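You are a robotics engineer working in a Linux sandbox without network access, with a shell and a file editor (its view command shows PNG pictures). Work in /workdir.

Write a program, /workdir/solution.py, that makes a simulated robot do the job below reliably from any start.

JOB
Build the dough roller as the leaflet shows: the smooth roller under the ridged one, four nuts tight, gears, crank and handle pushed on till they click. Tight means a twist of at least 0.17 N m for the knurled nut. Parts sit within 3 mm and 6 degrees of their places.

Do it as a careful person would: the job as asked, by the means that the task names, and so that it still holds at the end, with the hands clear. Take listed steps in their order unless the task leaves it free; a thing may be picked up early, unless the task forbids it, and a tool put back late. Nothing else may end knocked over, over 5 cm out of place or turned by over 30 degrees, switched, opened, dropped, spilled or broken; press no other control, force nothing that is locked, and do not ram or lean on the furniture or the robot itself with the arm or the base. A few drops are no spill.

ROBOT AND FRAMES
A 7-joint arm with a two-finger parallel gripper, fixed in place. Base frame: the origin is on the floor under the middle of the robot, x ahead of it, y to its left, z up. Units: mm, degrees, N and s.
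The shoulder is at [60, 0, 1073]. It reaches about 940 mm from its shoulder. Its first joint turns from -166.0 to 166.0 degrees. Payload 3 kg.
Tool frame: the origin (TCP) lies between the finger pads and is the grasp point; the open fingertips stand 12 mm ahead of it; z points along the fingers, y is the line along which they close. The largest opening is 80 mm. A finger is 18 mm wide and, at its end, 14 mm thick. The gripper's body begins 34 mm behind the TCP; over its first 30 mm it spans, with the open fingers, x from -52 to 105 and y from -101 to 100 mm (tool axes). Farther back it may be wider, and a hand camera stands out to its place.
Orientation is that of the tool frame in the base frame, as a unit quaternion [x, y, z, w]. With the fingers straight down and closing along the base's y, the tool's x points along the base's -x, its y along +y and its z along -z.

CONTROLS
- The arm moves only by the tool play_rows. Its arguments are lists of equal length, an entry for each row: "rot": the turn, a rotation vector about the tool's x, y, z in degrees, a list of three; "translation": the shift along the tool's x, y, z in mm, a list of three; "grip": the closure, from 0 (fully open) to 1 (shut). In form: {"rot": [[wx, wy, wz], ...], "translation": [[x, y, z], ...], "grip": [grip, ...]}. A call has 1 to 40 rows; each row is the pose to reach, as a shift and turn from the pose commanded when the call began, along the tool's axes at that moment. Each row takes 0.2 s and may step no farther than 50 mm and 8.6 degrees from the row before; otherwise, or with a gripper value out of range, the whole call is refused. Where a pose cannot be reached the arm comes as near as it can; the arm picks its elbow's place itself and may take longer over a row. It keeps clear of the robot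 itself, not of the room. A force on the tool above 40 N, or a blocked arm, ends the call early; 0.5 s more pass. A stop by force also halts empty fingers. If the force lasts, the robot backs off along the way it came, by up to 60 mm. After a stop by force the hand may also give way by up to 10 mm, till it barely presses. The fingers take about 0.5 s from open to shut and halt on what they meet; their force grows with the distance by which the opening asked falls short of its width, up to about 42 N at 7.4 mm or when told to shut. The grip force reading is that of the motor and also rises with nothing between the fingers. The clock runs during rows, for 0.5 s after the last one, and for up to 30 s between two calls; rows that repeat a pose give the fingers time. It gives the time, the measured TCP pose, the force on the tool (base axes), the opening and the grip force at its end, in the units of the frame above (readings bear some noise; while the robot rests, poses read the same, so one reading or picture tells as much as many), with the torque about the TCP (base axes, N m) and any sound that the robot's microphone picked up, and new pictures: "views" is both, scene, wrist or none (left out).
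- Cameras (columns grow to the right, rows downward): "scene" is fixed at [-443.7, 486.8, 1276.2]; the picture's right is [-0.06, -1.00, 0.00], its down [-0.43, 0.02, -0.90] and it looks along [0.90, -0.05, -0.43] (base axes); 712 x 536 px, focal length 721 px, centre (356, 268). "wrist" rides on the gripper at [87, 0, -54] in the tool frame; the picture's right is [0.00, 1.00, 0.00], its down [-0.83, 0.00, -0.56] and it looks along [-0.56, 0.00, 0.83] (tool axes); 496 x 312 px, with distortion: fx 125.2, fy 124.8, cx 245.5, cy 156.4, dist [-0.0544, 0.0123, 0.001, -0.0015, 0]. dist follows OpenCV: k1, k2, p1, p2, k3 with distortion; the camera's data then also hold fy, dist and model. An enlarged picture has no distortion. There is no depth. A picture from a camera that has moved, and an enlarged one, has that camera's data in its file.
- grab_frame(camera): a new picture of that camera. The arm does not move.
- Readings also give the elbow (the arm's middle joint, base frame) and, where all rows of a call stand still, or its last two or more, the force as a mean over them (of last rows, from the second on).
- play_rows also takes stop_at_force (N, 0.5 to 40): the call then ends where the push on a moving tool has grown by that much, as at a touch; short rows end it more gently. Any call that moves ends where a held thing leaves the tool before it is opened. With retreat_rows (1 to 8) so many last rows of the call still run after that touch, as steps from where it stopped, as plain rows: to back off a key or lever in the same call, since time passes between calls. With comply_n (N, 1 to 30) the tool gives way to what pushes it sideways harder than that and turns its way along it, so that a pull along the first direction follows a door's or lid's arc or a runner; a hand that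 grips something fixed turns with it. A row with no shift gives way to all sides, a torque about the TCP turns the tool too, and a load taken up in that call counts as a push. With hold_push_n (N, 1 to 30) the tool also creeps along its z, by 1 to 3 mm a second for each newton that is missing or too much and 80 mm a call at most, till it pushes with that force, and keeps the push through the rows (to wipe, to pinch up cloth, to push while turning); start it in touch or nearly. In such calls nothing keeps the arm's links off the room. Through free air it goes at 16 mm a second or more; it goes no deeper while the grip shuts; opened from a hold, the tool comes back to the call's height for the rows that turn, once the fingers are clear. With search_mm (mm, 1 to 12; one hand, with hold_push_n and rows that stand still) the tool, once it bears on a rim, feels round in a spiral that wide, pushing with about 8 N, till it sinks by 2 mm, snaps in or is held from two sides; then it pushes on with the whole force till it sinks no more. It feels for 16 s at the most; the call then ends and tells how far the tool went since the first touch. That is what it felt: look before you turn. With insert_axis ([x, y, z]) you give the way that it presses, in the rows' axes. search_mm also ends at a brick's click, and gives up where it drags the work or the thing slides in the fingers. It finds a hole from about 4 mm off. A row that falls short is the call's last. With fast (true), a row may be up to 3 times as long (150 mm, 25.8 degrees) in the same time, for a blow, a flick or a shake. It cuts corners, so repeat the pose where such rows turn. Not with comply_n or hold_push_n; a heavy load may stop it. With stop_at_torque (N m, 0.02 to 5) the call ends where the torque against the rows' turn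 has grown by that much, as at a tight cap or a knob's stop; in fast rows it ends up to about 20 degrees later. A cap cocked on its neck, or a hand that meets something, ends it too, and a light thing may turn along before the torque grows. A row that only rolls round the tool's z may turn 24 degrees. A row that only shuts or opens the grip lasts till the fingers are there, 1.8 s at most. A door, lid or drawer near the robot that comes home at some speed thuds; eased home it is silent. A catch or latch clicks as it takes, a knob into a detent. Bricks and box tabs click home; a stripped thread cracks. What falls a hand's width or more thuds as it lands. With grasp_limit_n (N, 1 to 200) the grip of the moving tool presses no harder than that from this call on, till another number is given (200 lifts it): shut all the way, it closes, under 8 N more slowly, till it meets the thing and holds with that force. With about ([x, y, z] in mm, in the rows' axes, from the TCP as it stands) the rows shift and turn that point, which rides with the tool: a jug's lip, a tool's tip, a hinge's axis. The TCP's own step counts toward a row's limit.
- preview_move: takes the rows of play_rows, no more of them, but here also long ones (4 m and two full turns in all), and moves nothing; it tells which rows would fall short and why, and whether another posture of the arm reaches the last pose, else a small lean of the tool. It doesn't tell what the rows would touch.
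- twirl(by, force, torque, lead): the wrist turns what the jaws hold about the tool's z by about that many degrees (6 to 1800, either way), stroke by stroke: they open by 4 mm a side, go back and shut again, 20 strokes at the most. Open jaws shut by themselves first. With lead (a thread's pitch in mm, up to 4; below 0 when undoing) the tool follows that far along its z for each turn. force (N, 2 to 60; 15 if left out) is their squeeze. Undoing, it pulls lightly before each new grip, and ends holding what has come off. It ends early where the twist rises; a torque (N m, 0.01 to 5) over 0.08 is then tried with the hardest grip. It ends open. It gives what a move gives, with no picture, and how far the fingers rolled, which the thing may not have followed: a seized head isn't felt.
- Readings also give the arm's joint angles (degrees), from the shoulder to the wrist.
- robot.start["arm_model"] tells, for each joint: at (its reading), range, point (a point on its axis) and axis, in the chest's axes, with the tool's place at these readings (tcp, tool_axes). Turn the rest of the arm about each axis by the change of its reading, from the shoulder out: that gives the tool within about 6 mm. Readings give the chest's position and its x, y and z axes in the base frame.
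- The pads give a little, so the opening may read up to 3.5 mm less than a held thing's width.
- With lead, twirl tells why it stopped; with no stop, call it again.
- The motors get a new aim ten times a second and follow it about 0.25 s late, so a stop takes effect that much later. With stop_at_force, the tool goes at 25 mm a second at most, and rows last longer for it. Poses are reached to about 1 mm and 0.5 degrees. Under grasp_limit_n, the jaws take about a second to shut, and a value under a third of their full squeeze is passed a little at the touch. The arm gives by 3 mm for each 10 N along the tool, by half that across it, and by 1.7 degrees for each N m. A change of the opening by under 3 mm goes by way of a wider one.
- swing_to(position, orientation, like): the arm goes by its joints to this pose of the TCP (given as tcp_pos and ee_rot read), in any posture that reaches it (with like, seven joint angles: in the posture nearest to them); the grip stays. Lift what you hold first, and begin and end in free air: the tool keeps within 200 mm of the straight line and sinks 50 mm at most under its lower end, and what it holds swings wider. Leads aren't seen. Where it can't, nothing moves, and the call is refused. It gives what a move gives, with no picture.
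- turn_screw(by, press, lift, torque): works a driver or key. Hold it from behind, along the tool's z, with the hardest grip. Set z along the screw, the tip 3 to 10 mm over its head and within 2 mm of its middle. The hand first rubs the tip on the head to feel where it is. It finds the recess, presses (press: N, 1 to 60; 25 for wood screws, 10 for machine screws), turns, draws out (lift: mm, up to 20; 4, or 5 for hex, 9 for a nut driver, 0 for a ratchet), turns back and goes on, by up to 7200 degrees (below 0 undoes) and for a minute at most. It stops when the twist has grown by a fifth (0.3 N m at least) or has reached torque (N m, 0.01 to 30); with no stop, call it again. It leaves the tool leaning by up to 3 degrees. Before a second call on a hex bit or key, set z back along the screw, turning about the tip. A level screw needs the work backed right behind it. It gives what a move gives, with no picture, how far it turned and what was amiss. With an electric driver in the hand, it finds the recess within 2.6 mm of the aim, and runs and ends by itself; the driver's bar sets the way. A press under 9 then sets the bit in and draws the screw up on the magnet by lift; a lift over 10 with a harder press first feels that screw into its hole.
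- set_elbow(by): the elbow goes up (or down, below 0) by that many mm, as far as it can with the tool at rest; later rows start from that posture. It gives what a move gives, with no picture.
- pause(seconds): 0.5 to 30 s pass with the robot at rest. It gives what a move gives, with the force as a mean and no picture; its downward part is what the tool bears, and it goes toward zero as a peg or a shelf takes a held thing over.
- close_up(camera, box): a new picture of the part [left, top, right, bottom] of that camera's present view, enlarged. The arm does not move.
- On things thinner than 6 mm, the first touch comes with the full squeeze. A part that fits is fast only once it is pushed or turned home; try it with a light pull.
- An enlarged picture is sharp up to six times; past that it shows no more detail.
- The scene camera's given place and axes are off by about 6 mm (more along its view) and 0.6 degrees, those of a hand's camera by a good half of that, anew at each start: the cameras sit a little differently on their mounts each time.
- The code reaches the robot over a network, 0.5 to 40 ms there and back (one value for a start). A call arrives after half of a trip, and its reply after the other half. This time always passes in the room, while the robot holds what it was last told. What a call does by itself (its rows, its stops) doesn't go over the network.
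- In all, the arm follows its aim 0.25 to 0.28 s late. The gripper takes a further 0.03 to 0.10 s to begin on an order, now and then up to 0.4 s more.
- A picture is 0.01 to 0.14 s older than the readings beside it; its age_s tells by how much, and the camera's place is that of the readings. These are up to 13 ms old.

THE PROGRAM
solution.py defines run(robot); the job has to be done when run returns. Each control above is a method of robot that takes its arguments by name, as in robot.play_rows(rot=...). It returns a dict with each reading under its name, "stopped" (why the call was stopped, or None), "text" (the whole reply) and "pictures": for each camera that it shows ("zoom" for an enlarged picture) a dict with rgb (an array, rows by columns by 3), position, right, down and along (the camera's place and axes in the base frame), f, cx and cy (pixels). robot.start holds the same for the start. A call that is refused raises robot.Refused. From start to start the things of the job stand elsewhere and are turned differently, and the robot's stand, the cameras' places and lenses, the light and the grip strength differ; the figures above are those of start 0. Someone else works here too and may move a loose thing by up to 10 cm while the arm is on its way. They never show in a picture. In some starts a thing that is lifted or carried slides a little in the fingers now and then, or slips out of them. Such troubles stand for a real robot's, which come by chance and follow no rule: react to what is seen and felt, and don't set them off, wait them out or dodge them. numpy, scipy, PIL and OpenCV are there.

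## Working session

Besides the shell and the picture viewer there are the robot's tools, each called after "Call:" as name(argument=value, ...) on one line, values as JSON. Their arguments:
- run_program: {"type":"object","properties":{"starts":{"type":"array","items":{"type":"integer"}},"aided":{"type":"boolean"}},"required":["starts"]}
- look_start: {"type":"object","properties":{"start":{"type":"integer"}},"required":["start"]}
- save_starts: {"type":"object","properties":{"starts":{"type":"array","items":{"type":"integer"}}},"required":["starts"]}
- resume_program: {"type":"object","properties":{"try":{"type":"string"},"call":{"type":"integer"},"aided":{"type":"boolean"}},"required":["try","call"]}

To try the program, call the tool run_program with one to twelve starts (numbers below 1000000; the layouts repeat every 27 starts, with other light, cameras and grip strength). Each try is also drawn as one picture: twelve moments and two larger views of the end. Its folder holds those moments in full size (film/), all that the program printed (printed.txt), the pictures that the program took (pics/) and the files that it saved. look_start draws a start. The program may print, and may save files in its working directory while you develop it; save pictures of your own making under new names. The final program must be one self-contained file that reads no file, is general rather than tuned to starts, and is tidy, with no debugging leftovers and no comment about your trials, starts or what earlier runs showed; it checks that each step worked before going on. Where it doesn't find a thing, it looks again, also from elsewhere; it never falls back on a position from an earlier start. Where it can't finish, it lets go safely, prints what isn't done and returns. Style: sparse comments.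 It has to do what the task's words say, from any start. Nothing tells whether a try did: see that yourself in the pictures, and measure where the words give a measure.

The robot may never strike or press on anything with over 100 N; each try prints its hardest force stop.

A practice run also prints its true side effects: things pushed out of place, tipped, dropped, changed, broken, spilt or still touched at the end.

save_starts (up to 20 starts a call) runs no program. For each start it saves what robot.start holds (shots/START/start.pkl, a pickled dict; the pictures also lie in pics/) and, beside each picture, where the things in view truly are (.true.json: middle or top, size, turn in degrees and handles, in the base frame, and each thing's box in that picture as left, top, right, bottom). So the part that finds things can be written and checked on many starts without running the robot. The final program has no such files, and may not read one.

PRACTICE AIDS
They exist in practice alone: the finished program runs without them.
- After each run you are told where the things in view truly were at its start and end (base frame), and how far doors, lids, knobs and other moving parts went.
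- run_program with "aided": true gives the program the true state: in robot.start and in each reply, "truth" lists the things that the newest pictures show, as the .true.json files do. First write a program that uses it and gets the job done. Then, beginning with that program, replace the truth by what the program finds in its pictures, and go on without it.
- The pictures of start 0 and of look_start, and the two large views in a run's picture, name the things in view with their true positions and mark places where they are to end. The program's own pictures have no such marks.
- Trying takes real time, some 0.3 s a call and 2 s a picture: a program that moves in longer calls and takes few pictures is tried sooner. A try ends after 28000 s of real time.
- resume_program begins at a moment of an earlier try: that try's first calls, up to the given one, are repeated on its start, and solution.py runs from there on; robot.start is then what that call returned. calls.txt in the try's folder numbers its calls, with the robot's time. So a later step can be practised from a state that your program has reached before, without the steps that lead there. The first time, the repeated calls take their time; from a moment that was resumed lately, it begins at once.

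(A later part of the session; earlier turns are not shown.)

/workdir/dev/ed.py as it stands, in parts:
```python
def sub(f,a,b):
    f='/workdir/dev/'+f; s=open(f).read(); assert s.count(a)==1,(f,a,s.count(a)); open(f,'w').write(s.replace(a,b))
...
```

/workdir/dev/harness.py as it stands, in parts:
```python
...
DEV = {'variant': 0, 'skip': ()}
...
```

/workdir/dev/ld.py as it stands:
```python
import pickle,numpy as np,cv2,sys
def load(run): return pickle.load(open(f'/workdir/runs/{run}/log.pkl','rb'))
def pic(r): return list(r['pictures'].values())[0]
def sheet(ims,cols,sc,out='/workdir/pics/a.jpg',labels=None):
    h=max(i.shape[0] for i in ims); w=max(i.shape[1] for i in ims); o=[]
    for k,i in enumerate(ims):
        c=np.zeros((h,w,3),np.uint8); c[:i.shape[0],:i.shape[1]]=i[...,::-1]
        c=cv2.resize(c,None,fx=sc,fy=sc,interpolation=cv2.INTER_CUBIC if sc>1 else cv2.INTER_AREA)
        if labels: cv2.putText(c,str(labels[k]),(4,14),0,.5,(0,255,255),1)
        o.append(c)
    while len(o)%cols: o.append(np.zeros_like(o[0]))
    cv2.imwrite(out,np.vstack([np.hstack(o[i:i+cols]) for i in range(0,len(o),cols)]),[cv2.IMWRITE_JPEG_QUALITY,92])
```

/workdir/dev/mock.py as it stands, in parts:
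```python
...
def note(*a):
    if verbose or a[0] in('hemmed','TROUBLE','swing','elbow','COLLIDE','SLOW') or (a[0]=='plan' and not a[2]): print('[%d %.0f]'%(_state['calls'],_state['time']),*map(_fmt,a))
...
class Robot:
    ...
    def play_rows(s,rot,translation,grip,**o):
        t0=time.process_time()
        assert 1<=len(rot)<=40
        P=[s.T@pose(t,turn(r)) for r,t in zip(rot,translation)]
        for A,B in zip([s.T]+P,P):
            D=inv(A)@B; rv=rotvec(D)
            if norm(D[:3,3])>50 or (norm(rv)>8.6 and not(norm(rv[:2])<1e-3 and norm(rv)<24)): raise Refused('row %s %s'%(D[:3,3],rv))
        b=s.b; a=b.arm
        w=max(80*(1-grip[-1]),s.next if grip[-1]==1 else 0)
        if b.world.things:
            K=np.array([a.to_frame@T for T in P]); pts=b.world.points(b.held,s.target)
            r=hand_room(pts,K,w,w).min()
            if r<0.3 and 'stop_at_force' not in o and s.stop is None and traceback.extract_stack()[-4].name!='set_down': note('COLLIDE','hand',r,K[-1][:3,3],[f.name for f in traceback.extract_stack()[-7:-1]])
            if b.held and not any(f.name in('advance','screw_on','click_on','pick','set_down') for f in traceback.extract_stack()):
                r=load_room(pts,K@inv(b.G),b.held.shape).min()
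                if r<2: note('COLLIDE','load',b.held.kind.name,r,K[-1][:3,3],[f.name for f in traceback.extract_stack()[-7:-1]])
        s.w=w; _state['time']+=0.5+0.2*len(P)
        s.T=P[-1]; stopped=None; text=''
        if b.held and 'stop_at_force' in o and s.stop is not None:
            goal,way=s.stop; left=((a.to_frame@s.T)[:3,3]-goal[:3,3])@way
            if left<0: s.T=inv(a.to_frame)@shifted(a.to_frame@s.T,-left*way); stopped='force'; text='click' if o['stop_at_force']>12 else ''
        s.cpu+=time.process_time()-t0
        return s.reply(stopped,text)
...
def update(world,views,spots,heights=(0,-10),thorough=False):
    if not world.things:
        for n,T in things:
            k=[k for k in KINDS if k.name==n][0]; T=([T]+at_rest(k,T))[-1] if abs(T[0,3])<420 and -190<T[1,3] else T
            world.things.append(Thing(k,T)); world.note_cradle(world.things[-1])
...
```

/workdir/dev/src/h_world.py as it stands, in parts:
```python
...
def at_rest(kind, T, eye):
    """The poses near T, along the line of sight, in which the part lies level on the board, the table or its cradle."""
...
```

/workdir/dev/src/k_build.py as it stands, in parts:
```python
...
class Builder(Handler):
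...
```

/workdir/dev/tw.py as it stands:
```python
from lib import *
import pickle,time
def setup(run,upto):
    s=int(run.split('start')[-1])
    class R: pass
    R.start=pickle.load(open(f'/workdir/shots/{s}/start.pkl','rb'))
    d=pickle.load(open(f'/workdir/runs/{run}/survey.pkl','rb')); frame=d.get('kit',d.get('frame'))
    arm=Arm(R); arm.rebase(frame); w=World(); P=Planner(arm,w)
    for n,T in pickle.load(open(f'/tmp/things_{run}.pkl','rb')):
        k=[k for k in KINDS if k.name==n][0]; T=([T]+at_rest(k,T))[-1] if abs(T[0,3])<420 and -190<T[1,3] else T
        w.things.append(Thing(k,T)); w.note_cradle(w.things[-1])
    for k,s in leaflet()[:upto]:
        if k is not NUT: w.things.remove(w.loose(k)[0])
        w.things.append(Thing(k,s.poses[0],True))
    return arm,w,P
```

```bash
cd /workdir/dev; cat src/h_world.py; cat harness.py; cat mkthings.py; cat build.py
```

```text
# ---------------------------------------------------------------- what stands where


class Thing:
    def __init__(self, kind, T, built=False):
        self.kind, self.shape, self.built = kind, kind.shape, built
        self.failed, self.free = [], False
        self.put(T)

    def put(self, T):
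        """Takes a new pose; a round part's turn about its axis is set level."""
        axis = self.kind.axis
        if axis is not None:
            way = T[:3, :3] @ axis
            facing = turn(Z, heading(way)) if axis[0] else np.eye(3)
            T = pose(T[:3, 3], align(facing @ axis, way) @ facing)
        self.T = T

    @property
    def middle(self):
        return apply(self.T, self.shape.middle)

    @property
    def corners(self):
        return apply(self.T, self.shape.corners)


def floor_at(points, margin=2.0):
    on_board = ((points[..., :2] > BOARD[0] - margin) & (points[..., :2] < BOARD[1] + margin)).all(-1)
    return np.where(on_board, 0.0, TABLE)


def gaps(points, poses, lo, hi):
    """For each pose, the least distance from the points to boxes that ride with it."""
    least = np.full(len(poses), 99.0)
    lo, hi = (np.broadcast_to(a, (len(poses),) + a.shape[-2:]).astype(np.float32) for a in (lo, hi))
    middle, half = (lo + hi) / 2, (hi - lo) / 2
    for i in np.array_split(np.arange(len(poses)), len(poses) // 60 + 1) if len(poses) else ():
        corners = box_corners(poses[i], lo[i], hi[i]).reshape(-1, 3)
        near = points[((points > corners.min(0) - 30) & (points < corners.max(0) + 30)).all(1)]
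        if len(near):
            q = (poses[i, :3, :3].transpose(0, 2, 1) @ (near.T - poses[i, :3, 3:])).astype(np.float32)
            for b in range(lo.shape[1]):
                d = np.abs(q - middle[i, b, :, None]) - half[i, b, :, None]
                least[i] = np.minimum(least[i], np.maximum(np.maximum(d[:, 0], d[:, 1]), d[:, 2]).min(1))
    return np.minimum(least, 30)


def box_corners(poses, lo, hi):
    pick = np.array(list(itertools.product((False, True), repeat=3)))
    corners = np.where(pick, hi[..., None, :], lo[..., None, :]).reshape(len(poses), 8 * lo.shape[-2], 3)
    return corners @ poses[:, :3, :3].transpose(0, 2, 1) + poses[:, None, :3, 3]


def jaw_boxes(inner, outer):
    """The hand's boxes, with the fingers anywhere between two openings."""
    inner, outer = np.broadcast_arrays(np.atleast_1d(inner) / 2, np.atleast_1d(outer) / 2)
    lo, hi = (np.tile(corner, (len(inner), 1, 1)) for corner in hand_boxes(0).transpose(1, 0, 2))
    lo[:, [0, 2], 1] += inner[:, None]
    hi[:, [0, 2], 1] += outer[:, None]
    lo[:, [1, 3], 1] -= outer[:, None]
    hi[:, [1, 3], 1] -= inner[:, None]
    return lo, hi


class World:
    def __init__(self):
        self.base = np.eye(4)
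        self.things = []
        self.cradles = []
        self.unknown = []

    def bodies(self, *without):
        return ([(BASE, self.base)] * (BASE not in without) + [(EASEL, np.eye(4))] + [(kind.cradle, T) for kind, T in self.cradles]
                + [(t.shape, t.T) for t in self.things if t not in without])

    def points(self, *without):
        return np.vstack([apply(T, shape.skin) for shape, T in self.bodies(*without) + [(CLUTTER, T) for T in self.unknown]])

    def loose(self, kind=None):
        return [t for t in self.things if not t.built and kind in (None, t.kind)]

    def built(self, kind=None):
        return [t for t in self.things if t.built and kind in (None, t.kind)]

    def missing(self, kind):
        return kind.count - len(self.loose(kind)) - len(self.built(kind))

    def fixed(self):
        return [t for t in self.built() if t.kind not in (CRANK, HANDLE)]

    def work(self):
        """The base and the parts fixed on it, as one shape."""
        return joined([(BASE, np.eye(4))] + [(t.shape, inv(self.base) @ t.T) for t in self.fixed()])

    def move_base(self, T):
        D = T @ inv(self.base)
        self.base = T
        for thing in self.built():
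            thing.T = D @ thing.T

    def note_cradle(self, thing):
        kind, T = thing.kind, thing.T
        if kind.cradle and abs(T[2, 3] + kind.cradle.lo[2]) < 3.5 and abs(T[2, 0]) < 0.08:
            self.cradles = [(k, P) for k, P in self.cradles if k is not kind or norm(P[:3, 3] - T[:3, 3]) > 30]
            self.cradles.append((kind, pose((*T[:2, 3], -kind.cradle.lo[2]), turn(Z, heading(T[:3, 0])))))

    def clashes(self, kind, T):
        paint = apply(T, kind.paint)
        return any(shape.holds(apply(inv(P), paint), 1.0).mean() > 0.15 for shape, P in self.bodies() if shape is not kind.cradle)


def hand_room(points, poses, inner, outer):
    """The hand's least distance from the points and the work surface."""
    lo, hi = (np.broadcast_to(a, (len(poses),) + a.shape[1:]) for a in jaw_boxes(inner, outer))
    corners = box_corners(poses, lo, hi)
    room = (corners[..., 2] - floor_at(corners)).min(1) + 0.5
    for part in (slice(0, 4), slice(4, None)):
        i = np.flatnonzero(room > 0)
        room[i] = np.minimum(room[i], gaps(points, poses[i], lo[i, part], hi[i, part]))
    return room


def load_room(points, poses, shape):
    """The least distance of a carried shape at these poses from the points."""
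    return gaps(points, poses, np.array([h.min(0) for h in shape.hulls]), np.array([h.max(0) for h in shape.hulls]))


def arm_room(points, joints):
    """The least distance of the wrist and forearm from the points and the work surface."""
    centres = np.stack([joints[:, 5] + k * (joints[:, 3] - joints[:, 5]) for k in (0, 0.25, 0.5)], 1)
    high = points[points[:, 2] > 30][::3]
    return np.minimum(cKDTree(high).query(centres)[0], centres[..., 2]).min(1) - 75


def at_rest(kind, T, eye):
    """The poses near T, along the line of sight, in which the part lies level on the board, the table or its cradle."""
    ups = [S[:3, :3] @ up for up, _, _ in kind.rests for S in kind.symmetry] + kind.lies
    if kind.axis is not None:
        level = T[2, :3] - (T[2, :3] @ kind.axis) * kind.axis
        ups = [kind.axis, -kind.axis] + ([unit(level)] if norm(level) > 0.5 else [])
    ups = np.unique(np.round(ups, 6) + 0.0, axis=0)
    leans = np.array([angle(T[2, :3], up) for up in ups])
    sight, poses = T[:3, 3] - eye, []
    for up in ups[leans < min(leans.min() + 7, 40)]:
        R = align(T[:3, :3] @ up, Z) @ T[:3, :3]
        drop = -(kind.shape.corners @ R[2]).min()
        heights = {drop + float(floor_at(T[:3, 3], margin)) for margin in (-10, 10)}
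        if kind.cradle and abs(up[0]) < 0.1 and (kind.axis is not None or up[2] > 0.999):
            heights.add(-kind.cradle.lo[2])
        poses += [pose(eye + sight * (z - eye[2]) / sight[2], R) for z in heights if abs(z - T[2, 3]) < 7 + 0.07 * norm(sight)]
    return [P for P in poses if clearance(kind, P, -4).min() > -4]


def clearance(kind, T, margin=0.0):
    skin = apply(T, kind.shape.skin)
    return skin[:, 2] - floor_at(skin, margin)


def refine(views, kind, T, reaches=(3, 2, 1.5, 1, 0.7), tries=0):
    """The best fit near T; lying level counts for more than leaning on the board's edge, and that for more than any other pose."""
    free = fit_pose(views, kind.shape, T, (5, 5, 4, 4, 4, 5), reaches=reaches, tries=tries)
    eye = min(views, key=lambda v: angle(v.T[:3, 2], free.T[:3, 3] - v.eye)).eye
    level = [fit_pose(views, kind.shape, P, (3, 3, 0.3, 0.2, 0.2, 5), reaches=reaches[-4:]) for P in at_rest(kind, free.T, eye)]
    on_edge = np.ptp(floor_at(apply(free.T, kind.shape.corners))) > 0
    doubt = (0.04 if on_edge else 0.14) + 0.02 * min(abs(clearance(kind, free.T).min()), 5)
    return max(level + [free], key=lambda f: f.share - doubt * (f is free))


def evidence(views, shape, T, rival):
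    """Edges found less edges missed, among those that the rival pose would not have."""
    total = 0.0
    others = cKDTree(apply(rival, shape.rows[:, :3]))
    for view in views:
        M = view.to_camera @ T
        points, uv, normals, weights = seen_edges(view, shape, M)
        own = (others.query(apply(T, points))[0] > 2.2) & (cKDTree(shape.rows[:, :3]).query(points)[0] < 0.01) if len(points) else []
        if np.any(own):
            scale = view.focal[0] / norm(M[:3, 3])
            offset, contrast = view.find_edges(uv[own], normals[own], max(1.5, 0.8 * scale))
            hit = np.clip((contrast - 1) / 5, 0, 1) * (np.abs(offset) < max(1.2, 0.7 * scale))
            total += min(1.0, scale / 2) * (weights[own] * (hit - 0.4)).sum()
    return total


def right_way_round(views, kind, T, trust=0.0):
    for twin in kind.twins:
        rival = T @ twin
        lead = evidence(views, kind.shape, T, rival) - evidence(views, kind.shape, rival, T) + 0.7 * (T[2, 2] - rival[2, 2]) * (kind.axis is None)
        note('  twin', kind.name, lead, T[2, 2])  # dev
        if lead + trust < 0:
            T = rival
    return T


def agreement(views, kind, T):
    return match(views, kind, T[None, :3, :3], T[None, :3, 3])[0]


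def locate(views, kind, spots, rests, heights, world):
    """Poses of the missing parts of a kind, which clash with nothing known."""
    found = []
    for T in search(views, kind, spots, rests, heights):
        if not world.clashes(kind, T):
            fit = refine(views, kind, T, (3, 2, 1.5, 1))
            agreed = agreement(views, kind, fit.T)
            if fit.share > 0.45 and agreed > 0.22 and clearance(kind, fit.T, -8).min() > -4:
                found.append((fit.share + agreed, fit.T))
    chosen = []
    for merit, T in sorted(found, key=lambda f: -f[0]):
        paint = apply(T, kind.paint)
        if len(chosen) < world.missing(kind) and not any(kind.shape.holds(apply(inv(P), paint), 2.0).any() for P in chosen):
            note('  found', kind.name, merit, T[:3, 3], T[2, :3])  # dev
            chosen.append(right_way_round(views, kind, T))
    return chosen


def update(world, views, spots, heights=(0, -10), thorough=False):
    """Strikes out the loose parts that these views do not show where they were, and looks for the missing ones."""
    for thing in world.loose():
        paint = apply(thing.T, thing.kind.paint)
        clear = [v for v in views if in_view(v, paint)[1].all() and
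                 not any(shape.hides(apply(inv(T), v.eye), apply(inv(T), paint)).mean() > 0.3 for shape, T in world.bodies(thing))]
        if clear and agreement(clear, thing.kind, thing.T) < 0.1:
            note('  gone', thing.kind.name, thing.T[:3, 3], agreement(clear, thing.kind, thing.T))  # dev
            world.things.remove(thing)
    world.unknown = []
    for kind in KINDS:
        if world.missing(kind):
            for T in locate(views, kind, spots, kind.rests if thorough else kind.usual, heights, world):
                world.things.append(Thing(kind, T))
                if not thorough:
                    world.note_cradle(world.things[-1])
# ---- development harness (not part of the final program)
import pickle, time, traceback, os
np.set_printoptions(precision=2, suppress=True, linewidth=200)
_state = {'time': 0.0, 'calls': 0, 'pics': 0, 'truth': {}, 't0': time.time()}


def _fmt(a):
    if isinstance(a, (float, np.floating)):
        return '%.2f' % a
    if isinstance(a, (tuple, list)):
        return '(' + ' '.join(map(_fmt, a)) + ')'
    return str(a)


def note(*a):
    with open('log.txt', 'a') as f:
        f.write('[%d %.0f %.0f] ' % (_state['calls'], _state['time'], time.time() - _state['t0']) + ' '.join(map(_fmt, a)) + '\n')


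def keep(name, thing):
    with open(name + '.pkl', 'wb') as f:
        pickle.dump(_plain(thing), f)


def _plain(t):
    if isinstance(t, View):
        return {'view': {k: v for k, v in t.__dict__.items() if k in ('rgb', 'height', 'width', 'given', 'focal', 'centre', 'dist', 'T', 'eye', 'to_camera', 'hand', 'cast')}}
    if isinstance(t, (list, tuple)):
        return [_plain(a) for a in t]
    if isinstance(t, dict):
        return {k: _plain(v) for k, v in t.items()}
    return t


class Recorder:
    def __init__(self, robot):
        self._robot = robot
        self.start, self.Refused = robot.start, robot.Refused
        _state['start_truth'] = robot.start.get('truth')

    def __getattr__(self, name):
        def call(**kw):
            r = getattr(self._robot, name)(**kw)
            _state['calls'] += 1
            _state['time'] = r.get('time_s', _state['time'])
            if r.get('truth'):
                _state['truth'] = r['truth']
            with open('texts.txt', 'a') as f:
                short = {k: (v if k not in ('rot', 'translation', 'grip') else (len(v), np.round(v[-1], 2).tolist())) for k, v in kw.items()}
                f.write('#%d %s %s\n%s\n' % (_state['calls'], name, short, r.get('text', '')[:900] if name not in ('close_up', 'grab_frame') else ''))
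            return r
        return call


DEV = {'variant': 0, 'skip': ()}


def dev_steps(steps):
    return [s for i, s in enumerate(steps) if i not in DEV['skip']]


def tail(arm):
    keys = ('time_s', 'tcp_pos', 'ee_rot', 'wrist_force', 'moment', 'grip_', 'joint', 'elbow', 'chest', 'mean force', 'stops so')
    return ' | '.join(l for l in arm.text.splitlines() if l and not l.startswith(keys))


def run(robot):
    try:
        configure(int(os.getcwd().split('start')[-1]))
        real_run(Recorder(robot))
    except Exception:
        note(traceback.format_exc())
        print(traceback.format_exc()[-300:])


def desc(c):
    t = c.tool
    return 'c%.1f tilt%.0f lean(%+.1f %+.1f) spin%.0f z%.0f op%.0f sh%.0f |' % (c.cost, angle(t[:3, 2], -Z), t[0, 2], t[1, 2], spin_of(t), t[2, 3], c.opening, c.short)


def show(view, shape, T, more=()):
    im = cv2.resize(np.ascontiguousarray(view.rgb[..., ::-1]), None, fx=2, fy=2, interpolation=cv2.INTER_CUBIC)
    for shape, T in [(shape, T), *more]:
        for u, v in (seen_edges(view, shape, view.to_camera @ T)[1] + .5) * 2 - .5:
            cv2.circle(im, (int(round(u * 8)), int(round(v * 8))), 12, (255, 0, 255), -1, cv2.LINE_AA, 3)
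    cv2.imwrite('v%04d.jpg' % _state['calls'], im)
    keep('v%04d' % _state['calls'], dict(view=view, T=T, blockers=[(name_of(s), P, g) for s, P, g in view.blockers[1:]]))


def name_of(shape):
    names = {id(BASE): 'BASE', id(EASEL): 'EASEL', **{id(k.shape): k.name for k in KINDS}, **{id(k.cradle): k.name + '/c' for k in KINDS}}
    return names[id(shape)]
import sys,time
from lib import *
import lib
lib.note=lambda *a:None
for r in sys.argv[1:]:
    t=time.time(); views,frame=survey_data(r,40); w=World()
    update(w,views,grid((-600,540),(-250,270)))
    miss=[k.name for k in KINDS if w.missing(k)]
    if miss: update(w,views,grid((-600,540),(-250,270)),thorough=True)
    pickle.dump([(t.kind.name,t.T) for t in w.things],open(f'/tmp/things_{r}.pkl','wb'))
    odd=[(t.kind.name,np.round(t.T[:3,3]).tolist(),np.round(t.T[2,:3],2).tolist()) for t in w.things if np.abs(t.T[2,:3]).max()<.997]
    print(r,len(views),'%.0fs'%(time.time()-t),'missing',miss,[k.name for k in KINDS if w.missing(k)],len(w.cradles),odd,flush=True)
import glob,sys,re
src=''.join(open(f).read().rstrip('\n')+'\n\n\n' for f in sorted(glob.glob('/workdir/dev/src/*.py')))
if len(sys.argv)>1:
    src=src.replace('def run(robot)','def real_run(robot)')+open('/workdir/dev/harness.py').read()+'\n\n'+''.join(open(a).read()+'\n\n' for a in sys.argv[1:])
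else:
    src=''.join(l for l in src.splitlines(True) if not l.rstrip().endswith('# dev')).rstrip('\n')+'\n'
compile(src,'solution.py','exec')
open('/workdir/solution.py','w').write(src); print(src.count('\n'),'lines')
```

```bash
cd /workdir/dev; cat src/e_search.py; cat src/g_survey.py; cat /tmp/mk1.txt /tmp/mk2.txt | cut -c1-200
```

```text
# ---------------------------------------------------------------- finding things


def colours(view):
    """Masks of the kit's colours, taken against the colour of the board."""
    if not hasattr(view, 'masks'):
        rgb = cv2.GaussianBlur(view.rgb.astype(np.float32), (0, 0), 0.7)
        few = rgb[::3, ::3].reshape(-1, 3)
        top, low = few.max(1), few.min(1)
        pale = (top - low < 0.35 * top) & (top < 250) & (top > 0.5 * np.percentile(top, 90))
        white = np.median(few[pale], axis=0) if pale.mean() > 0.03 else np.full(3, 180.0)
        if view.cast is not None:
            white = view.cast * white.mean()
        glare, bright = rgb.max(2) > 247, rgb.max(2) > 230
        rgb = (rgb / white).astype(np.float32)
        hue, sat, value = cv2.split(cv2.cvtColor(rgb, cv2.COLOR_RGB2HSV))
        hue = np.where(hue > 300, hue - 360, hue)
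        pale = (sat < 0.3) & (value > 0.25) | glare & (sat < 0.4)
        yellow = (hue > 34) & (hue < 80) & (sat > 0.33)
        view.masks = {
            'green': (hue > 95) & (hue < 176) & (sat > 0.17),
            'yellow': yellow,
            'brass': yellow | bright & (value > 1.15) & (hue < 120),
            'red': (hue < 12) & (sat > 0.3),
            'brown': (hue > 9) & (hue < 35) & (sat > 0.22),
            'black': (value < 0.5) & ((sat < 0.35) | (value < 0.15)),
            'white': pale & (value > 0.55),
            'steel': pale & (glare | (rgb[..., 2] - rgb[..., 0] > 0.03 * value)),
        }
    return view.masks


def silhouette(view, shape, T, scale=1.0):
    mask = np.zeros((int(view.height * scale), int(view.width * scale)), np.uint8)
    for hull in shape.hulls:
        q = apply(view.to_camera @ T, hull)
        if (q[:, 2] > 10).all():
            uv = np.clip(view.pixels(q) * scale, -4000, 4000)
            cv2.fillConvexPoly(mask, cv2.convexHull(np.round(uv * 8).astype(np.int32)), 1, shift=3)
    return mask.astype(bool)


def edge_maps(view, level):
    """For each of eight directions, how near each pixel lies to such an edge; level 0 is the coarser."""
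    if not hasattr(view, 'maps'):
        gx, gy = (np.array(cv2.split(cv2.Sobel(view.smooth, cv2.CV_32F, *d, scale=1 / 8))) for d in ((1, 0), (0, 1)))
        xx, xy, yy = (gx * gx).sum(0), (gx * gy).sum(0), (gy * gy).sum(0)
        size, normal = np.sqrt(xx + yy), 0.5 * np.arctan2(2 * xy, xx - yy)
        u, v = np.meshgrid(np.arange(view.width, dtype=np.float32), np.arange(view.height, dtype=np.float32))
        sides = [cv2.remap(size, u + k * np.cos(normal), v + k * np.sin(normal), cv2.INTER_LINEAR) for k in (-1, 1)]
        strength = np.clip(size - 0.7, 0, None) * (size >= np.maximum(*sides))
        strength = strength / (strength + 1.5)
        cos, sin = np.cos(2 * normal), np.sin(2 * normal)
        view.maps = np.zeros((2, 8, view.height // 2, view.width // 2), np.uint8)
        for k in range(8):
            square = np.square((1 - cos * np.float32(np.cos(k * np.pi / 4)) - sin * np.float32(np.sin(k * np.pi / 4))) / 2)
            layer = (255 * strength * square * square).astype(np.uint8)
            layer = cv2.dilate(layer, np.ones((2, 2), np.uint8), anchor=(0, 0))[::2, ::2][:view.height // 2, :view.width // 2]
            for i, falls in enumerate(((0.92, 0.8, 0.6, 0.35), (0.55, 0.2))):
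                view.maps[i, k] = np.max([layer] + [fall * cv2.dilate(layer, cv2.getStructuringElement(cv2.MORPH_ELLIPSE, (2 * r + 3,) * 2))
                                                    for r, fall in enumerate(falls)], axis=0)
    return view.maps[level]


def sphere(count):
    k = np.arange(count) + 0.5
    z = 1 - 2 * k / count
    return np.column_stack([np.sqrt(1 - z * z) * np.cos(2.39996 * k), np.sqrt(1 - z * z) * np.sin(2.39996 * k), z])


SIGHTS = sphere(140)


def template(kind):
    """For each of SIGHTS, rows of an edge point, its direction, a point on the paint and one just beside the part."""
    if not hasattr(kind, 'template'):
        shape, rows, dice = kind.shape, [], np.random.default_rng(0)
        for sight in SIGHTS:
            eye = shape.middle + 350 * sight
            points, ways, weights = shape.outline(eye)
            normals = np.cross(ways, sight)
            total = np.cumsum(weights * np.linalg.norm(normals, axis=1))
            i = np.searchsorted(total, (np.arange(60) + 0.5) / 60 * total[-1])
            beside = np.vstack([points + 6 * unit(normals), points - 6 * unit(normals)])
            beside = beside[~shape.hides(eye, eye + 2 * (beside - eye), 3.0)]
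            rows.append(np.stack([points[i], ways[i], dice.choice(kind.paint, 60), dice.choice(beside, 60)], 1))
        kind.template = np.array(rows, np.float32)
    return kind.template


def in_view(view, points):
    q = apply(view.to_camera, points)
    uv = view.pixels(q)
    seen = view.inside(uv, 1) & (q[..., 2] > 20)
    uv = np.where(seen[..., None], uv + 0.5, 0).astype(int)
    return uv, seen & ~covered(view)[uv[..., 1], uv[..., 0]]


def covered(view):
    """Pixels that show the hand."""
    if not hasattr(view, 'cover'):
        view.cover = np.zeros((view.height, view.width), bool)
        if view.blockers:
            grid = np.dstack(np.meshgrid(np.arange(2, view.width + 2, 4), np.arange(2, view.height + 2, 4)))
            hidden = view.blocked(view.eye + 400 * view.rays(grid), 1).reshape(grid.shape[:2])
            view.cover = np.kron(hidden, np.ones((4, 4), bool))[:view.height, :view.width]
    return view.cover


def colour_score(views, colour, points):
    """For each set of points, the share that has this colour in the views that show it."""
    hits, looks = np.zeros(len(points)), np.zeros(len(points))
    for view in views:
        uv, seen = in_view(view, points)
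        hits += (colours(view)[colour][uv[..., 1], uv[..., 0]] & seen).mean(1)
        looks += seen.mean(1)
    return hits / (looks + 0.1)


def match(views, kind, R, p, level=1, stride=1):
    """For each pose (R, p), how well edges and colour agree with such a part."""
    sums = np.zeros((6, len(p)))
    samples = template(kind)[:, ::stride]
    for view in views:
        maps, mask = edge_maps(view, level), colours(view)[kind.colour]
        shown = np.flatnonzero(in_view(view, p + R @ kind.shape.middle)[1])
        for i in np.array_split(shown, len(shown) // 2000 + 1) if len(shown) else ():
            turned = (view.to_camera[:3, :3] @ R[i]).astype(np.float32)
            origin = apply(view.to_camera, p[i]).astype(np.float32)[:, None]
            rows = samples[(-(origin @ turned)[:, 0] @ SIGHTS.T).argmax(1)]
            rows = (turned @ rows.reshape(len(i), -1, 3).transpose(0, 2, 1)).reshape(len(i), 3, -1, 4).transpose(1, 3, 0, 2)
            q = rows[:, [0, 2, 3]] + origin.T[:, None, 0, :, None]
            xy = q[:2] / np.maximum(q[2], 1)
            along = rows[:2, 1] - xy[:, 0] * rows[2, 1]
            way = (np.arctan2(along[1], along[0]) * np.float32(8 / np.pi) + 16.5).astype(np.int32) & 7
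            u, v = ((xy[k] * np.float32(view.focal[k]) + np.float32(view.centre[k] + 0.5)).astype(np.int32) for k in (0, 1))
            seen = (u > 0) & (u < view.width - 1) & (v > 0) & (v < view.height - 1)
            u, v = u * seen, v * seen
            seen &= ~covered(view)[v, u]
            edges = (maps[way, v[0] >> 1, u[0] >> 1] - np.float32(0.4) * maps[way ^ 4, v[0] >> 1, u[0] >> 1]) / 255
            sums[0, i] += (edges * seen[0]).mean(1)
            sums[1:3, i] += (mask[v[1:], u[1:]] & seen[1:]).mean(2)
            sums[3:, i] += seen.mean(2)
    edges, paint, spill = sums[:3] / (sums[3:] + [[0.4], [0.05], [0.05]])
    return edges * paint * (1 if kind.colour == 'white' else 1 - 0.7 * spill)


def distinct(score, R, p, count, apart):
    """The best poses that differ from each other."""
    order, chosen = np.argsort(-score)[:40 * count], []
    while len(order) and len(chosen) < count:
        i = order[0]
        chosen.append(i)
        order = order[(np.linalg.norm(p[order] - p[i], axis=1) > apart) | (np.abs(R[order] - R[i]).max((1, 2)) > 0.4)]
    return R[chosen], p[chosen]


def polish(views, kind, R, p, level, steps, lean):
    """Random descent from each pose."""
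    dice = np.random.default_rng(0)
    for step in steps:
        tries = 24
        x = dice.normal(size=(len(p), tries, 6)) * step * np.array([1, 1, 0.7, *np.array([lean, lean, 1]) / kind.shape.radius])
        x[:, 0] = 0
        x = x.reshape(-1, 6)
        Rs = Rotation.from_rotvec(x[:, 3:]).as_matrix() @ np.repeat(R, tries, 0)
        ps = np.repeat(p, tries, 0) + x[:, :3]
        score = match(views, kind, Rs, ps, level, 2 - level).reshape(-1, tries)
        best = score.argmax(1) + tries * np.arange(len(p))
        R, p = Rs[best], ps[best]
    return score.max(1), R, p


def search(views, kind, spots, rests, heights):
    """Likely poses of a kind that rests in one of these ways, near these spots of its support."""
    Rs, ps = [], []
    for (up, lift, period), height in itertools.product(rests, heights):
        centres = spots + (lift + height) * Z
        centres = centres[colour_score(views, kind.colour, centres[:, None]) > 0.45]
        turns = np.array([turn(Z, a) @ align(up, Z) for a in np.linspace(0, period, int(period * kind.shape.radius / 900) + 1, endpoint=False)])
        Rs.append(np.tile(turns, (len(centres), 1, 1)))
        ps.append(np.repeat(centres, len(turns), 0) - Rs[-1] @ kind.paint.mean(0))
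    R, p = np.vstack(Rs), np.vstack(ps)
    if not len(p):
        return []
    for stride, count in ((6, 6000), (2, 600)):
        best = np.argsort(-match(views, kind, R, p, 0, stride))[:count]
        R, p = R[best], p[best]
    R, p = distinct(match(views, kind, R, p, 0), R, p, 30, 12)
    R, p = distinct(*polish(views, kind, R, p, 0, (3, 3, 2), 0.7), 16, 8)
    R, p = distinct(*polish(views, kind, R, p, 1, (2, 2, 1.5, 1), 0.7), 10, 8)
    return [pose(a, b) for a, b in zip(p, R)]


def green_blobs(view):
    green = cv2.morphologyEx(colours(view)['green'].astype(np.uint8), cv2.MORPH_CLOSE, np.ones((3, 3), np.uint8))
    green = cv2.morphologyEx(green, cv2.MORPH_OPEN, np.ones((3, 3), np.uint8))
    count, labels, stats, centres = cv2.connectedComponentsWithStats(green)
    order = 1 + np.argsort(-stats[1:, cv2.CC_STAT_AREA])[:8]
    return [(labels == i, view.rays(centres[i])[0]) for i in order if stats[i, cv2.CC_STAT_AREA] > 150]


def find_base(views, shoulder):
    """Rough poses of the green base, likeliest first, from its outline in two pictures."""
    plate = Shape().box((-100, -75, 0), (100, 75, PLATE), edges=False).done()
    found = []
    for pair in itertools.product(*map(green_blobs, views)):
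        off_ray = [np.eye(3) - np.outer(ray, ray) for _, ray in pair]
        middle = np.linalg.solve(sum(off_ray), sum(P @ v.eye for P, v in zip(off_ray, views)))
        if max(norm(P @ (middle - v.eye)) for P, v in zip(off_ray, views)) > 45 or norm(middle - shoulder) > 1000:
            continue

        def overlap(x):
            masks = [silhouette(v, plate, pose(x[:3], turn(Z, x[3]))) for v in views]
            return np.mean([(mask & blob).sum() / (mask | blob).sum() for mask, (blob, _) in zip(masks, pair)])

        x = max((np.array([*(middle - 10 * Z), yaw]) for yaw in range(0, 180, 10)), key=overlap)
        score = overlap(x)
        for step in (8, 8, 4, 4, 2) if score > 0.3 else ():
            for d in np.vstack([np.eye(4), -np.eye(4)]):
                trial = overlap(x + step * d)
                if trial > score:
                    x, score = x + step * d, trial
        facing = turn(Z, x[3]) @ Y @ (x[:3] - shoulder) > 0
        found.append((score, pose(x[:3], turn(Z, x[3] + (0 if facing else 180)))))
    return sorted(found, key=lambda f: -f[0])
# ---------------------------------------------------------------- the base and the camera's mount


class Trouble(Exception):
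    """A step that did not work."""


def look_pose(target, R, distance):
    return pose(target - R @ (CAMERA + distance * SIGHT), R)


def around(shape, T, margin):
    return apply(T, shape.corners + margin * np.sign(shape.corners - shape.middle))


def locate_base(arm):
    arm.rebase(arm.to_frame)
    scene, shoulder = View(arm.robot.grab_frame(camera='scene')['pictures']['scene']), arm.kinematics.shoulder
    guesses = find_base([scene, arm.camera], shoulder)
    for attempt, azimuth in enumerate((0, 35, -35, 70, 15, -15, 50, -50)):
        if guesses:
            offset = guesses[0][1][:3, 3] - shoulder
            azimuth, radius = heading(offset) + 8 * (attempt % 3), np.clip(norm(offset[:2]) - 130 + 40 * (attempt % 3), 330, 650)
        else:
            radius = 420
        arm.travel(pose(shoulder + turn(Z, azimuth) @ [radius, 0, 0], tool_axes(azimuth)), shoulder[2])
        guesses = find_base([scene, arm.wide_picture()], shoulder)
        if guesses:
            T = guesses[0][1]
            view = arm.picture(around(BASE, T, 50))
            away = unit(T[:3, 3] - scene.eye)
            fit = max((fit_pose([view], BASE, shifted(T, d * away), (25, 25, 25, 0.5, 0.5, 5),
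                                reaches=(20, 16, 12, 9, 6, 4, 3, 2, 1.2)) for d in (0, -25, 25, -50, 50)), key=lambda f: f.share)
            note('base', guesses[0][0], fit.share, fit.spread, fit.T[:3, 3])  # dev
            if fit.share > 0.72:
                return fit.T
            guesses = guesses[attempt % 2:]
    raise Trouble('the base was not found')


def board_colour(views):
    points = np.array([(x, y, 0) for x in range(-200, 201, 10) for y in range(-120, 121, 10) if abs(x) > 110 or abs(y) > 85])
    rgb = np.vstack([v.rgb[uv[seen, 1], uv[seen, 0]] for v in views for uv, seen in [in_view(v, points)]]).astype(float)
    rgb = rgb[(rgb.max(1) < 245) & (rgb.max(1) > 50)]
    return np.median(rgb / rgb.mean(1, keepdims=True), axis=0)


def touch_plate(arm):
    """By how much the base's plate lies higher than the pictures say."""
    T = max((pose((0, 0, PLATE + 12), tool_axes(spin)) for spin in (0, 180)), key=lambda T: arm.kinematics.solve(T)[1][0])
    arm.aim_opening(0)
    arm.travel(shifted(T, 20 * Z), 200)
    arm.move(shifted(T, -6 * Z), 4, stop_at_force=3)
    arm.push(-Z, 4)
    error = arm.T[2, 3] - T[2, 3]
    note('touch', error, arm.force)  # dev
    felt = arm.force[2] > 1.5 and abs(error) < 5
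    arm.aim_opening(80)
    arm.shift(10 * Z)
    return error if felt else 0.0


def calibrate(arm):
    """Fits the camera's mount and the base together, from all round, and takes the kit's frame."""
    arm.rebase(locate_base(arm))
    views = []
    for spin, lean in ((0, 22), (90, 25), (90, -22), (250, 0), (180, 22)):
        T = look_pose((0, 0, 70), tool_axes(spin, lean * X), 340)
        if arm.reaches(T) and arm.travel(T, 230):
            views.append(arm.picture(around(BASE, np.eye(4), 15)))

    def adjust(loose, reaches):
        terms = [(v, BASE, lambda x, v=v: inv(v.given @ arm.mount @ twist(x[6:])) @ twist(x[:6])) for v in views]
        fit = best_fit(terms, loose, 20, 0.9, reaches=reaches)
        note('mount', fit.x, fit.share, fit.spread, len(views))  # dev
        if fit.share < 0.7:
            raise Trouble('the base could not be measured')
        arm.mount = arm.mount @ twist(fit.x[6:])
        rebase(twist(fit.x[:6]))

    def rebase(T):
        arm.rebase(T)
        for view in views:
            view.given = inv(T) @ view.given
            view.correct(arm.mount)

    adjust((7, 7, 7, 0.3, 0.3, 1.5, 4, 4, 6, 0.5, 0.5, 0.5), (12, 9, 6, 4, 3, 2, 1.2, 0.8, 0.6, 0.6))
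    error = touch_plate(arm)
    arm.mount = arm.mount @ pose(-error * np.array([0, np.cross(SIGHT, Y)[2], SIGHT[2]]))
    rebase(pose(error * Z))
    adjust((1, 1, 0.03, 0.03, 0.03, 0.3, 2, 2, 2, 0.3, 0.3, 0.3), (1.5, 1, 0.8, 0.6))
    note('frame', inv(arm.to_frame)[:3, 3], np.degrees(inv(arm.to_frame)[:2, 2]))  # dev
    for view in views:
        view.blockers = []
    arm.cast = board_colour(views)


def survey(arm, stations):
    """Enlarged pictures of the work surface from these (x, spin)."""
    views = []
    for x, spin in stations:
        if not arm.travel(arm.within_reach(pose((x, -20, 300), tool_axes(spin))), 300):
            continue
        for ahead, side in itertools.product((-100, 110), (-170, 170) if spin == 90 else (-70, 70)):
            cell = [(x, -10, 20) + turn(Z, spin) @ [ahead + 130 * a, side + 190 * b, 0] for a, b in SIGNS]
            if abs(np.mean(cell, 0)[0]) < 520:
                views.append(arm.picture(cell))
    return views
014_start0 12 124s missing [] [] 7 [('feed block', [-474.0, 17.0, 34.0], [-0.1, -0.06, 0.99])]
```

```bash
cd /workdir/dev; cat ed.py; python - <<'E'
import re
for f in ('mock.py','tw.py'):
    s=open(f).read()
    s=s.replace("; T=([T]+at_rest(k,T))[-1] if abs(T[0,3])<420 and -190<T[1,3] else T","")
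    s=s.replace("text='click' if o['stop_at_force']>12 else ''","text='heard: snap' if o['stop_at_force']>7 else ''")
    open(f,'w').write(s)
E
cat > x_run.py <<'E'
CONFIG = {7: (0, ()), 8: (1, ()), 1: (2, ()), 0: (3, ()), 5: (0, ()), 3: (2, ()), 6: (1, ())}


def configure(start):
    DEV['variant'], DEV['skip'] = CONFIG.get(start, (0, ()))
    persist = Builder.persist

    def go_on(self, action, *a, **k):
        try:
            return persist(self, action, *a, **k)
        except Trouble as t:
            if action.__name__ != 'complete' or not GO_ON:
                raise
            note('GIVEN UP', t)
    Builder.persist = go_on


GO_ON = True
E
cat /tmp/mk1.txt /tmp/mk2.txt | cut -c1-200; ls /workdir/shots | tr '\n' ' '
```

```text
def sub(f,a,b):
    f='/workdir/dev/'+f; s=open(f).read(); assert s.count(a)==1,(f,a,s.count(a)); open(f,'w').write(s.replace(a,b))
def cut(f,a,b,new):
    f='/workdir/dev/'+f; s=open(f).read(); i=s.index(a); j=s.index(b,i) if b else len(s); open(f,'w').write(s[:i]+new+s[j:])
014_start0 12 124s missing [] [] 7 [('feed block', [-474.0, 17.0, 34.0], [-0.1, -0.06, 0.99])]
0 1 10 11 12 13 14 15 16 17 18 19 2 3 4 5 6 7 8 9 
```

```bash
sleep 570; cat /tmp/mk1.txt /tmp/mk2.txt | cut -c1-250
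```

```text
014_start0 12 124s missing [] [] 7 [('feed block', [-474.0, 17.0, 34.0], [-0.1, -0.06, 0.99])]
014_start1 12 92s missing [] [] 7 []
014_start3 12 90s missing [] [] 7 [('middle block', [-459.0, -52.0, 20.0], [-0.01, -0.22, 0.98])]
014_start5 12 96s missing [] [] 7 [('tall block', [-468.0, -80.0, 21.0], [-0.07, -0.2, 0.98])]
014_start6 12 48s missing [] [] 7 [('tall block', [-459.0, -109.0, 27.0], [0.02, -0.22, 0.97]), ('middle block', [-470.0, 22.0, 16.0], [0.07, -0.17, 0.98])]
014_start7 12 49s missing [] [] 7 []
014_start8 12 49s missing [] [] 7 [('knurled nut', [448.0, -102.0, -4.0], [-0.06, 0.05, 1.0])]
008_start2 28 218s missing [] [] 7 []
008_start9 28 187s missing [] [] 7 []
Traceback (most recent call last):
  File "/workdir/dev/mkthings.py", line 6, in <module>
    t=time.time(); views,frame=survey_data(r,40); w=World()
                               ~~~~~~~~~~~^^^^^^
  File "/workdir/dev/lib.py", line 32, in survey_data
    d=kept(r,'survey')
  File "/workdir/dev/lib.py", line 23, in kept
    return unplain(pickle.load(open(glob.glob(f'/workdir/runs/{run}*/{name}.pkl')[0],'rb')))
                                    ~~~~~~~~~~~~~~~~~~~~~~~~~~~~~~~~~~~~~~~~~~~~~^^^
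IndexError: list index out of range
```

```bash
cd /workdir/dev; ls /workdir/runs/008*/survey.pkl; (python mkthings.py 008_start14 008_start17 008_start19 > /tmp/mk2.txt 2>&1 &) ; timeout 560 python mock.py 014_start8 2>&1 | cut -c1-220 | tail -30
```

```text
/workdir/runs/008_start14/survey.pkl
/workdir/runs/008_start19/survey.pkl
/workdir/runs/008_start2/survey.pkl
/workdir/runs/008_start3/survey.pkl
/workdir/runs/008_start6/survey.pkl
/workdir/runs/008_start9/survey.pkl
[323 1041] plan knurled nut False 24.00 [ 5.  0. 11.] c0.8 tilt5 lean(-0.1 +0.1) spin-0 z6 op39 sh0 | c0.1 tilt0 lean(+0.0 +0.0) spin30 z18 op39 sh0 |
[420 1403] TROUBLE the crank handle cannot be grasped as it seems to lie
[467 1453] TROUBLE the crank handle was not found
[505 1487] TROUBLE the crank handle was not found
[543 1522] TROUBLE the crank handle was not found
[581 1556] TROUBLE the crank handle was not found
[619 1591] TROUBLE the crank handle was not found
Stopped: the crank handle was not found. Not done: crank handle.
014_start8 calls 620 time 1592 real 80 built 18
```

```bash
cd /workdir/dev; timeout 560 python mock.py 014_start8 v 2>&1 | cut -c1-200 > /tmp/m8.txt; grep -n "STEP roller crank" /tmp/m8.txt; awk '/STEP roller crank/{f=1} f' /tmp/m8.txt | head -30; python - <<'E'
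import pickle,numpy as np
np.set_printoptions(precision=2,suppress=True)
for n,T in pickle.load(open('/tmp/things_014_start8.pkl','rb')): print(n,T[:3,3],T[:3,0],T[2,:3])
E
```

```text
345:[395 1352] STEP roller crank
[395 1352] STEP roller crank
[395 1352] plan roller crank True 64.00 [ 21. -21.   8.] c2.5 tilt15 lean(-0.3 -0.0) spin0 z27 op79 sh0 | c1.8 tilt47 lean(-0.3 +0.7) spin6 z62 op70 sh0 |
[397 1364] go [355.97 -11.11  91.91] height 111.91 off (0.00 0.00) [-47.  59.   2.  59.   9.  73.  41.] None
[398 1364] look roller crank 0.90 1.00 moved [-0.11 -0.07  0.09] [ 0.   -0.02  0.  ]
[398 1364] plan roller crank True 64.00 [ 21. -21.   8.] c2.1 tilt15 lean(-0.3 -0.0) spin0 z27 op79 sh0 | c1.8 tilt47 lean(-0.3 +0.7) spin6 z62 op70 sh0 |
[400 1368] at grasp [ 0.  0. -0.] [0. 0. 0.] None
[401 1369] gripped 63.30 64.00 [0. 0. 0.]
[403 1371] hold roller crank 0.90 [0. 0. 0. 0. 0. 0.] [0. 0. 0. 0. 0. 0.]
[403 1371] fit c1.5 tilt47 lean(-0.3 +0.7) spin6 z62 op69 sh0 |
[405 1376] go [159.5  -20.51  61.81] height 141.81 off (0.00 0.00) [-58.  36.  25. 118.  82.  26. -32.] None
[406 1376] hold roller crank 0.90 [0. 0. 0. 0. 0. 0.] [0. 0. 0. 0. 0. 0.]
[407 1376] base now 0.90 100 [0. 0. 0. 0.] [0. 0. 0. 0.]
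[409 1379]   before [22.5 -0.   0. ] 0.00 None
[410 1381]   at [0. 0. 0.] 0.00 [0. 0. 0.] 
[411 1383]   push 8 [0. 0. 0.] [0. 0. 0.] 63.30 
[412 1384] released 69.30 [0. 0. 0.] 
[414 1393] go [134.27  -0.   175.5 ] height 141.81 off (0.00 0.00) [ -27.   22.   -0.  111.   -0.   47. -117.] None
[415 1393] base now 0.90 100 [0. 0. 0. 0.] [0. 0. 0. 0.]
[416 1393] crank now 0.90 100 [0. 0. 0. 0. 0. 0.] [101.   0.  71.] 45.00
[417 1393] placed roller crank 0.90 100 1.00 [0. 0. 0.] [0. 0. 0.] [101.  -0.  71.]
[417 1393] STEP crank handle
[417 1393] plan crank handle True 19.00 [0. 0. 6.] c0.8 tilt0 lean(-0.0 -0.0) spin-179 z21 op34 sh0 | c0.6 tilt15 lean(+0.0 +0.3) spin-180 z44 op25 sh0 |
[419 1398] go [366.61 -94.56  85.98] height 105.98 off (0.00 0.00) [ -48.   41.   -0.   94.   -0.   45. -139.] None
[420 1398] look crank handle 0.90 1.00 moved [ 7.53  2.6  -5.48] [ 0. -0.  0.]
[420 1398] TROUBLE the crank handle cannot be grasped as it seems to lie
[421 1403] go [374.04 -64.37 260.  ] height 85.98 off (0.00 0.00) [-47.  33.   0.  80.   0.  67.   2.] None
[424 1406] go [374.04 -64.37 260.  ] height 260.00 off (0.00 0.00) [-47.  33.   0.  80.  -0.  67. -88.] None
[427 1412] go [374.04 -64.37 260.  ] height 260.00 off (0.00 0.00) [-47.  33.   0.  80.   0.  67.  92.] None
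[430 1413] go [374.04 -64.37 300.  ] height 260.00 off (0.00 0.00) [-47.  31.   0.  76.   0.  72.  92.] None
[447 1427] go [-390.  -20.  300.] height 300.00 off (0.00 0.00) [ 24.   7.  -0. 113.  -0.  60.  24.] None
feed block [-390.54   50.8    37.96] [-1.    0.04  0.  ] [ 0. -0.  1.]
ridged roller [ 224.84 -159.96   21.92] [1. 0. 0.] [0. 0. 1.]
smooth roller [ -20.33 -160.09   21.93] [ 1.  0. -0.] [-0.  0.  1.]
guard plate [-290.33  -25.53    7.12] [-1.  0.  0.] [0. 0. 1.]
tall block [-356.95  149.49   27.51] [ 0.39  0.92 -0.  ] [-0. -0.  1.]
tall block [-479.32 -206.13    3.93] [-0.04 -0.    1.  ] [ 1.   -0.03 -0.02]
middle block [-289.09 -158.68   21.24] [ 0.96  0.3  -0.  ] [-0.  0.  1.]
middle block [-474.63 -107.67   -4.11] [ 0. -0.  1.] [ 1.  0. -0.]
cap block [-209.08 -203.92   12.13] [-0.29  0.96 -0.  ] [-0. -0.  1.]
cap block [-384.42 -133.77   12.  ] [ 0.47  0.88 -0.  ] [-0. -0.  1.]
gear [276.11  16.91  19.93] [ 1.   -0.04 -0.  ] [-0.  0.  1.]
gear [276.17 -58.53  19.98] [ 1.   -0.02 -0.  ] [-0.  0.  1.]
knurled nut [414.96 -19.05   6.98] [ 1. -0. -0.] [-0. -0.  1.]
knurled nut [207.85  -7.33   6.96] [ 1. -0. -0.] [-0. -0.  1.]
knurled nut [186.9   51.82   7.02] [ 1. -0. -0.] [-0. -0.  1.]
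knurled nut [ 448.19 -101.69   -4.47] [ 1.    0.   -0.06] [-0.06  0.05  1.  ]
crank handle [366.61 -94.56  14.98] [ 1.    0.02 -0.  ] [-0.  0.  1.]
outlet ramp [-168.65  125.92   25.09] [-0.98 -0.21 -0.  ] [-0. -0.  1.]
roller crank [334.92   9.84  18.91] [ 1.  0. -0.] [-0. -0.  1.]
```

```bash
cd /workdir/dev; python - <<'E'
from ed import *
sub('src/h_world.py',"key=lambda f: f.share - doubt * (f is free))","key=lambda f: f.share - doubt * (f is free) - 0.006 * min(abs(f.T[2, 3] - T[2, 3]), 6))")
E
cat lib.py | head -20; (for r in 014_start8 014_start0 014_start1 014_start3 014_start5 ; do timeout 560 python mock.py $r 2>&1 | cut -c1-200 | tail -12; done > /tmp/mo1.txt 2>&1 &) ; sleep 400; cat /tmp/mo1.txt; cat /tmp/mk2.txt | cut -c1-250
```

```text
import glob,os
for _f in sorted(glob.glob('/workdir/dev/src/*.py')):
    exec(compile(open(_f).read(),_f,'exec'))
from ld import *
np.set_printoptions(precision=2,suppress=True,linewidth=170)
def draw(view,items,sc=2,crop=None):
    im=cv2.resize(np.ascontiguousarray(view.rgb),None,fx=sc,fy=sc,interpolation=cv2.INTER_CUBIC)
    for shape,T in items:
        p,uv,n,w=seen_edges(view,shape,view.to_camera@T)
        for (u,v) in (uv+.5)*sc-.5: cv2.circle(im,(int(round(u*8)),int(round(v*8))),9,(255,0,255),-1,cv2.LINE_AA,3)
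    return im
def note(*a): print(*a)
def keep(*a): pass
def unplain(t):
    if isinstance(t,dict) and 'view' in t:
        v=View.__new__(View); v.cast=None; v.__dict__.update(t['view']); v._smooth=None
        v.blockers=[(hand_shape(v.hand[1]),v.hand[0],1.5)] if hasattr(v,'hand') else []
        return v
    if isinstance(t,list): return [unplain(a) for a in t]
    if isinstance(t,dict): return {k:unplain(v) for k,v in t.items()}
[323 1036] plan knurled nut False 24.00 [ 5.  0. 11.] c0.8 tilt5 lean(-0.1 +0.1) spin-0 z6 op39 sh0 | c0.1 tilt0 lean(+0.0 +0.0) spin30 z18 op39 sh0 |
014_start8 calls 442 time 1427 real 62 built 19
[17 12] hemmed knurled nut [-32.11 123.52   7.05] True
[18 15] SLOW 16.42
[413 1395] plan roller crank False 64.30 [ 18.  -20.5  10. ] c1.7 tilt16 lean(+0.3 -0.1) spin1 z29 op79 sh0 | c0.8 tilt15 lean(-0.3 -0.0) spin180 z19 op79 sh0 |
[416 1409] plan roller crank False 64.30 [ 18.  -20.5  10. ] c1.4 tilt16 lean(+0.3 -0.1) spin1 z29 op79 sh0 | c0.8 tilt15 lean(-0.3 -0.0) spin180 z19 op79 sh0 |
014_start0 calls 473 time 1502 real 75 built 19
[323 1044] plan roller crank False 64.30 [ 18.  -20.5  10. ] c1.4 tilt16 lean(+0.3 -0.1) spin1 z29 op79 sh0 | c0.8 tilt15 lean(+0.2 -0.2) spin-45 z19 op79 sh0 |
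[324 1047] SLOW 10.05
[326 1058] plan roller crank False 64.30 [ 18.  -20.5  10. ] c1.4 tilt16 lean(+0.3 -0.1) spin1 z29 op79 sh0 | c0.8 tilt15 lean(+0.2 -0.2) spin-45 z19 op79 sh0 |
[338 1087] plan knurled nut False 24.00 [ 5.  0. 11.] c3.3 tilt30 lean(+0.1 +0.5) spin-105 z18 op39 sh0 | c1.7 tilt30 lean(-0.4 +0.4) spin-45 z18 op39 sh0 |
[341 1101] plan knurled nut False 24.00 [ 5.  0. 11.] c3.1 tilt30 lean(+0.1 +0.5) spin-105 z18 op39 sh0 | c1.7 tilt30 lean(-0.4 +0.4) spin-45 z18 op39 sh0 |
014_start1 calls 471 time 1495 real 80 built 19
[17 12] hemmed knurled nut [-75.96 117.64   7.09] True
[18 15] SLOW 16.77
[31 52] plan outlet ramp False 44.00 [-45.   0.  -3.] c2.3 tilt30 lean(-0.1 +0.5) spin-79 z22 op59 sh0 | c2.1 tilt30 lean(+0.4 +0.4) spin-135 z22 op59 sh0 |
[34 63] plan outlet ramp False 44.00 [-45.   0.  -3.] c1.9 tilt30 lean(-0.1 +0.5) spin-79 z22 op59 sh0 | c2.1 tilt30 lean(+0.4 +0.4) spin-135 z22 op59 sh0 |
014_start3 calls 473 time 1482 real 63 built 19
[291 791] plan knurled nut False 24.00 [ 0.  0. 11.] c0.8 tilt15 lean(+0.3 -0.0) spin-180 z18 op39 sh0 | c0.8 tilt15 lean(+0.2 -0.1) spin165 z18 op39 sh0 |
[292 794] SLOW 19.85
[294 816] plan knurled nut False 24.00 [ 0.  0. 11.] c0.8 tilt15 lean(+0.3 -0.0) spin180 z18 op39 sh0 | c0.8 tilt15 lean(+0.2 -0.1) spin165 z18 op39 sh0 |
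[336 1067] plan knurled nut False 24.00 [ 0.  0. 11.] c1.9 tilt30 lean(+0.4 +0.4) spin-135 z18 op39 sh0 | c1.7 tilt30 lean(-0.4 +0.2) spin-30 z18 op39 sh0 |
[339 1084] plan knurled nut False 24.00 [ 0.  0. 11.] c1.7 tilt30 lean(+0.4 +0.4) spin-135 z18 op39 sh0 | c1.7 tilt30 lean(-0.4 +0.2) spin-30 z18 op39 sh0 |
[421 1410] plan roller crank False 64.30 [ 21.  -20.5  10. ] c0.7 tilt5 lean(+0.0 -0.1) spin-180 z29 op79 sh0 | c0.3 tilt0 lean(+0.0 +0.0) spin-180 z19 op79 sh0 |
[424 1420] plan roller crank False 64.30 [ 21.  -20.5  10. ] c0.7 tilt5 lean(+0.0 -0.1) spin-180 z29 op79 sh0 | c0.3 tilt0 lean(+0.0 +0.0) spin-180 z19 op79 sh0 |
014_start5 calls 481 time 1518 real 77 built 19
008_start14 28 130s missing [] [] 7 [('tall block', [-453.0, 134.0, 24.0], [0.15, -0.22, 0.97])]
Traceback (most recent call last):
  File "/workdir/dev/mkthings.py", line 6, in <module>
    t=time.time(); views,frame=survey_data(r,40); w=World()
                               ~~~~~~~~~~~^^^^^^
  File "/workdir/dev/lib.py", line 32, in survey_data
    d=kept(r,'survey')
  File "/workdir/dev/lib.py", line 23, in kept
    return unplain(pickle.load(open(glob.glob(f'/workdir/runs/{run}*/{name}.pkl')[0],'rb')))
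                                    ~~~~~~~~~~~~~~~~~~~~~~~~~~~~~~~~~~~~~~~~~~~~~^^^
IndexError: list index out of range
```

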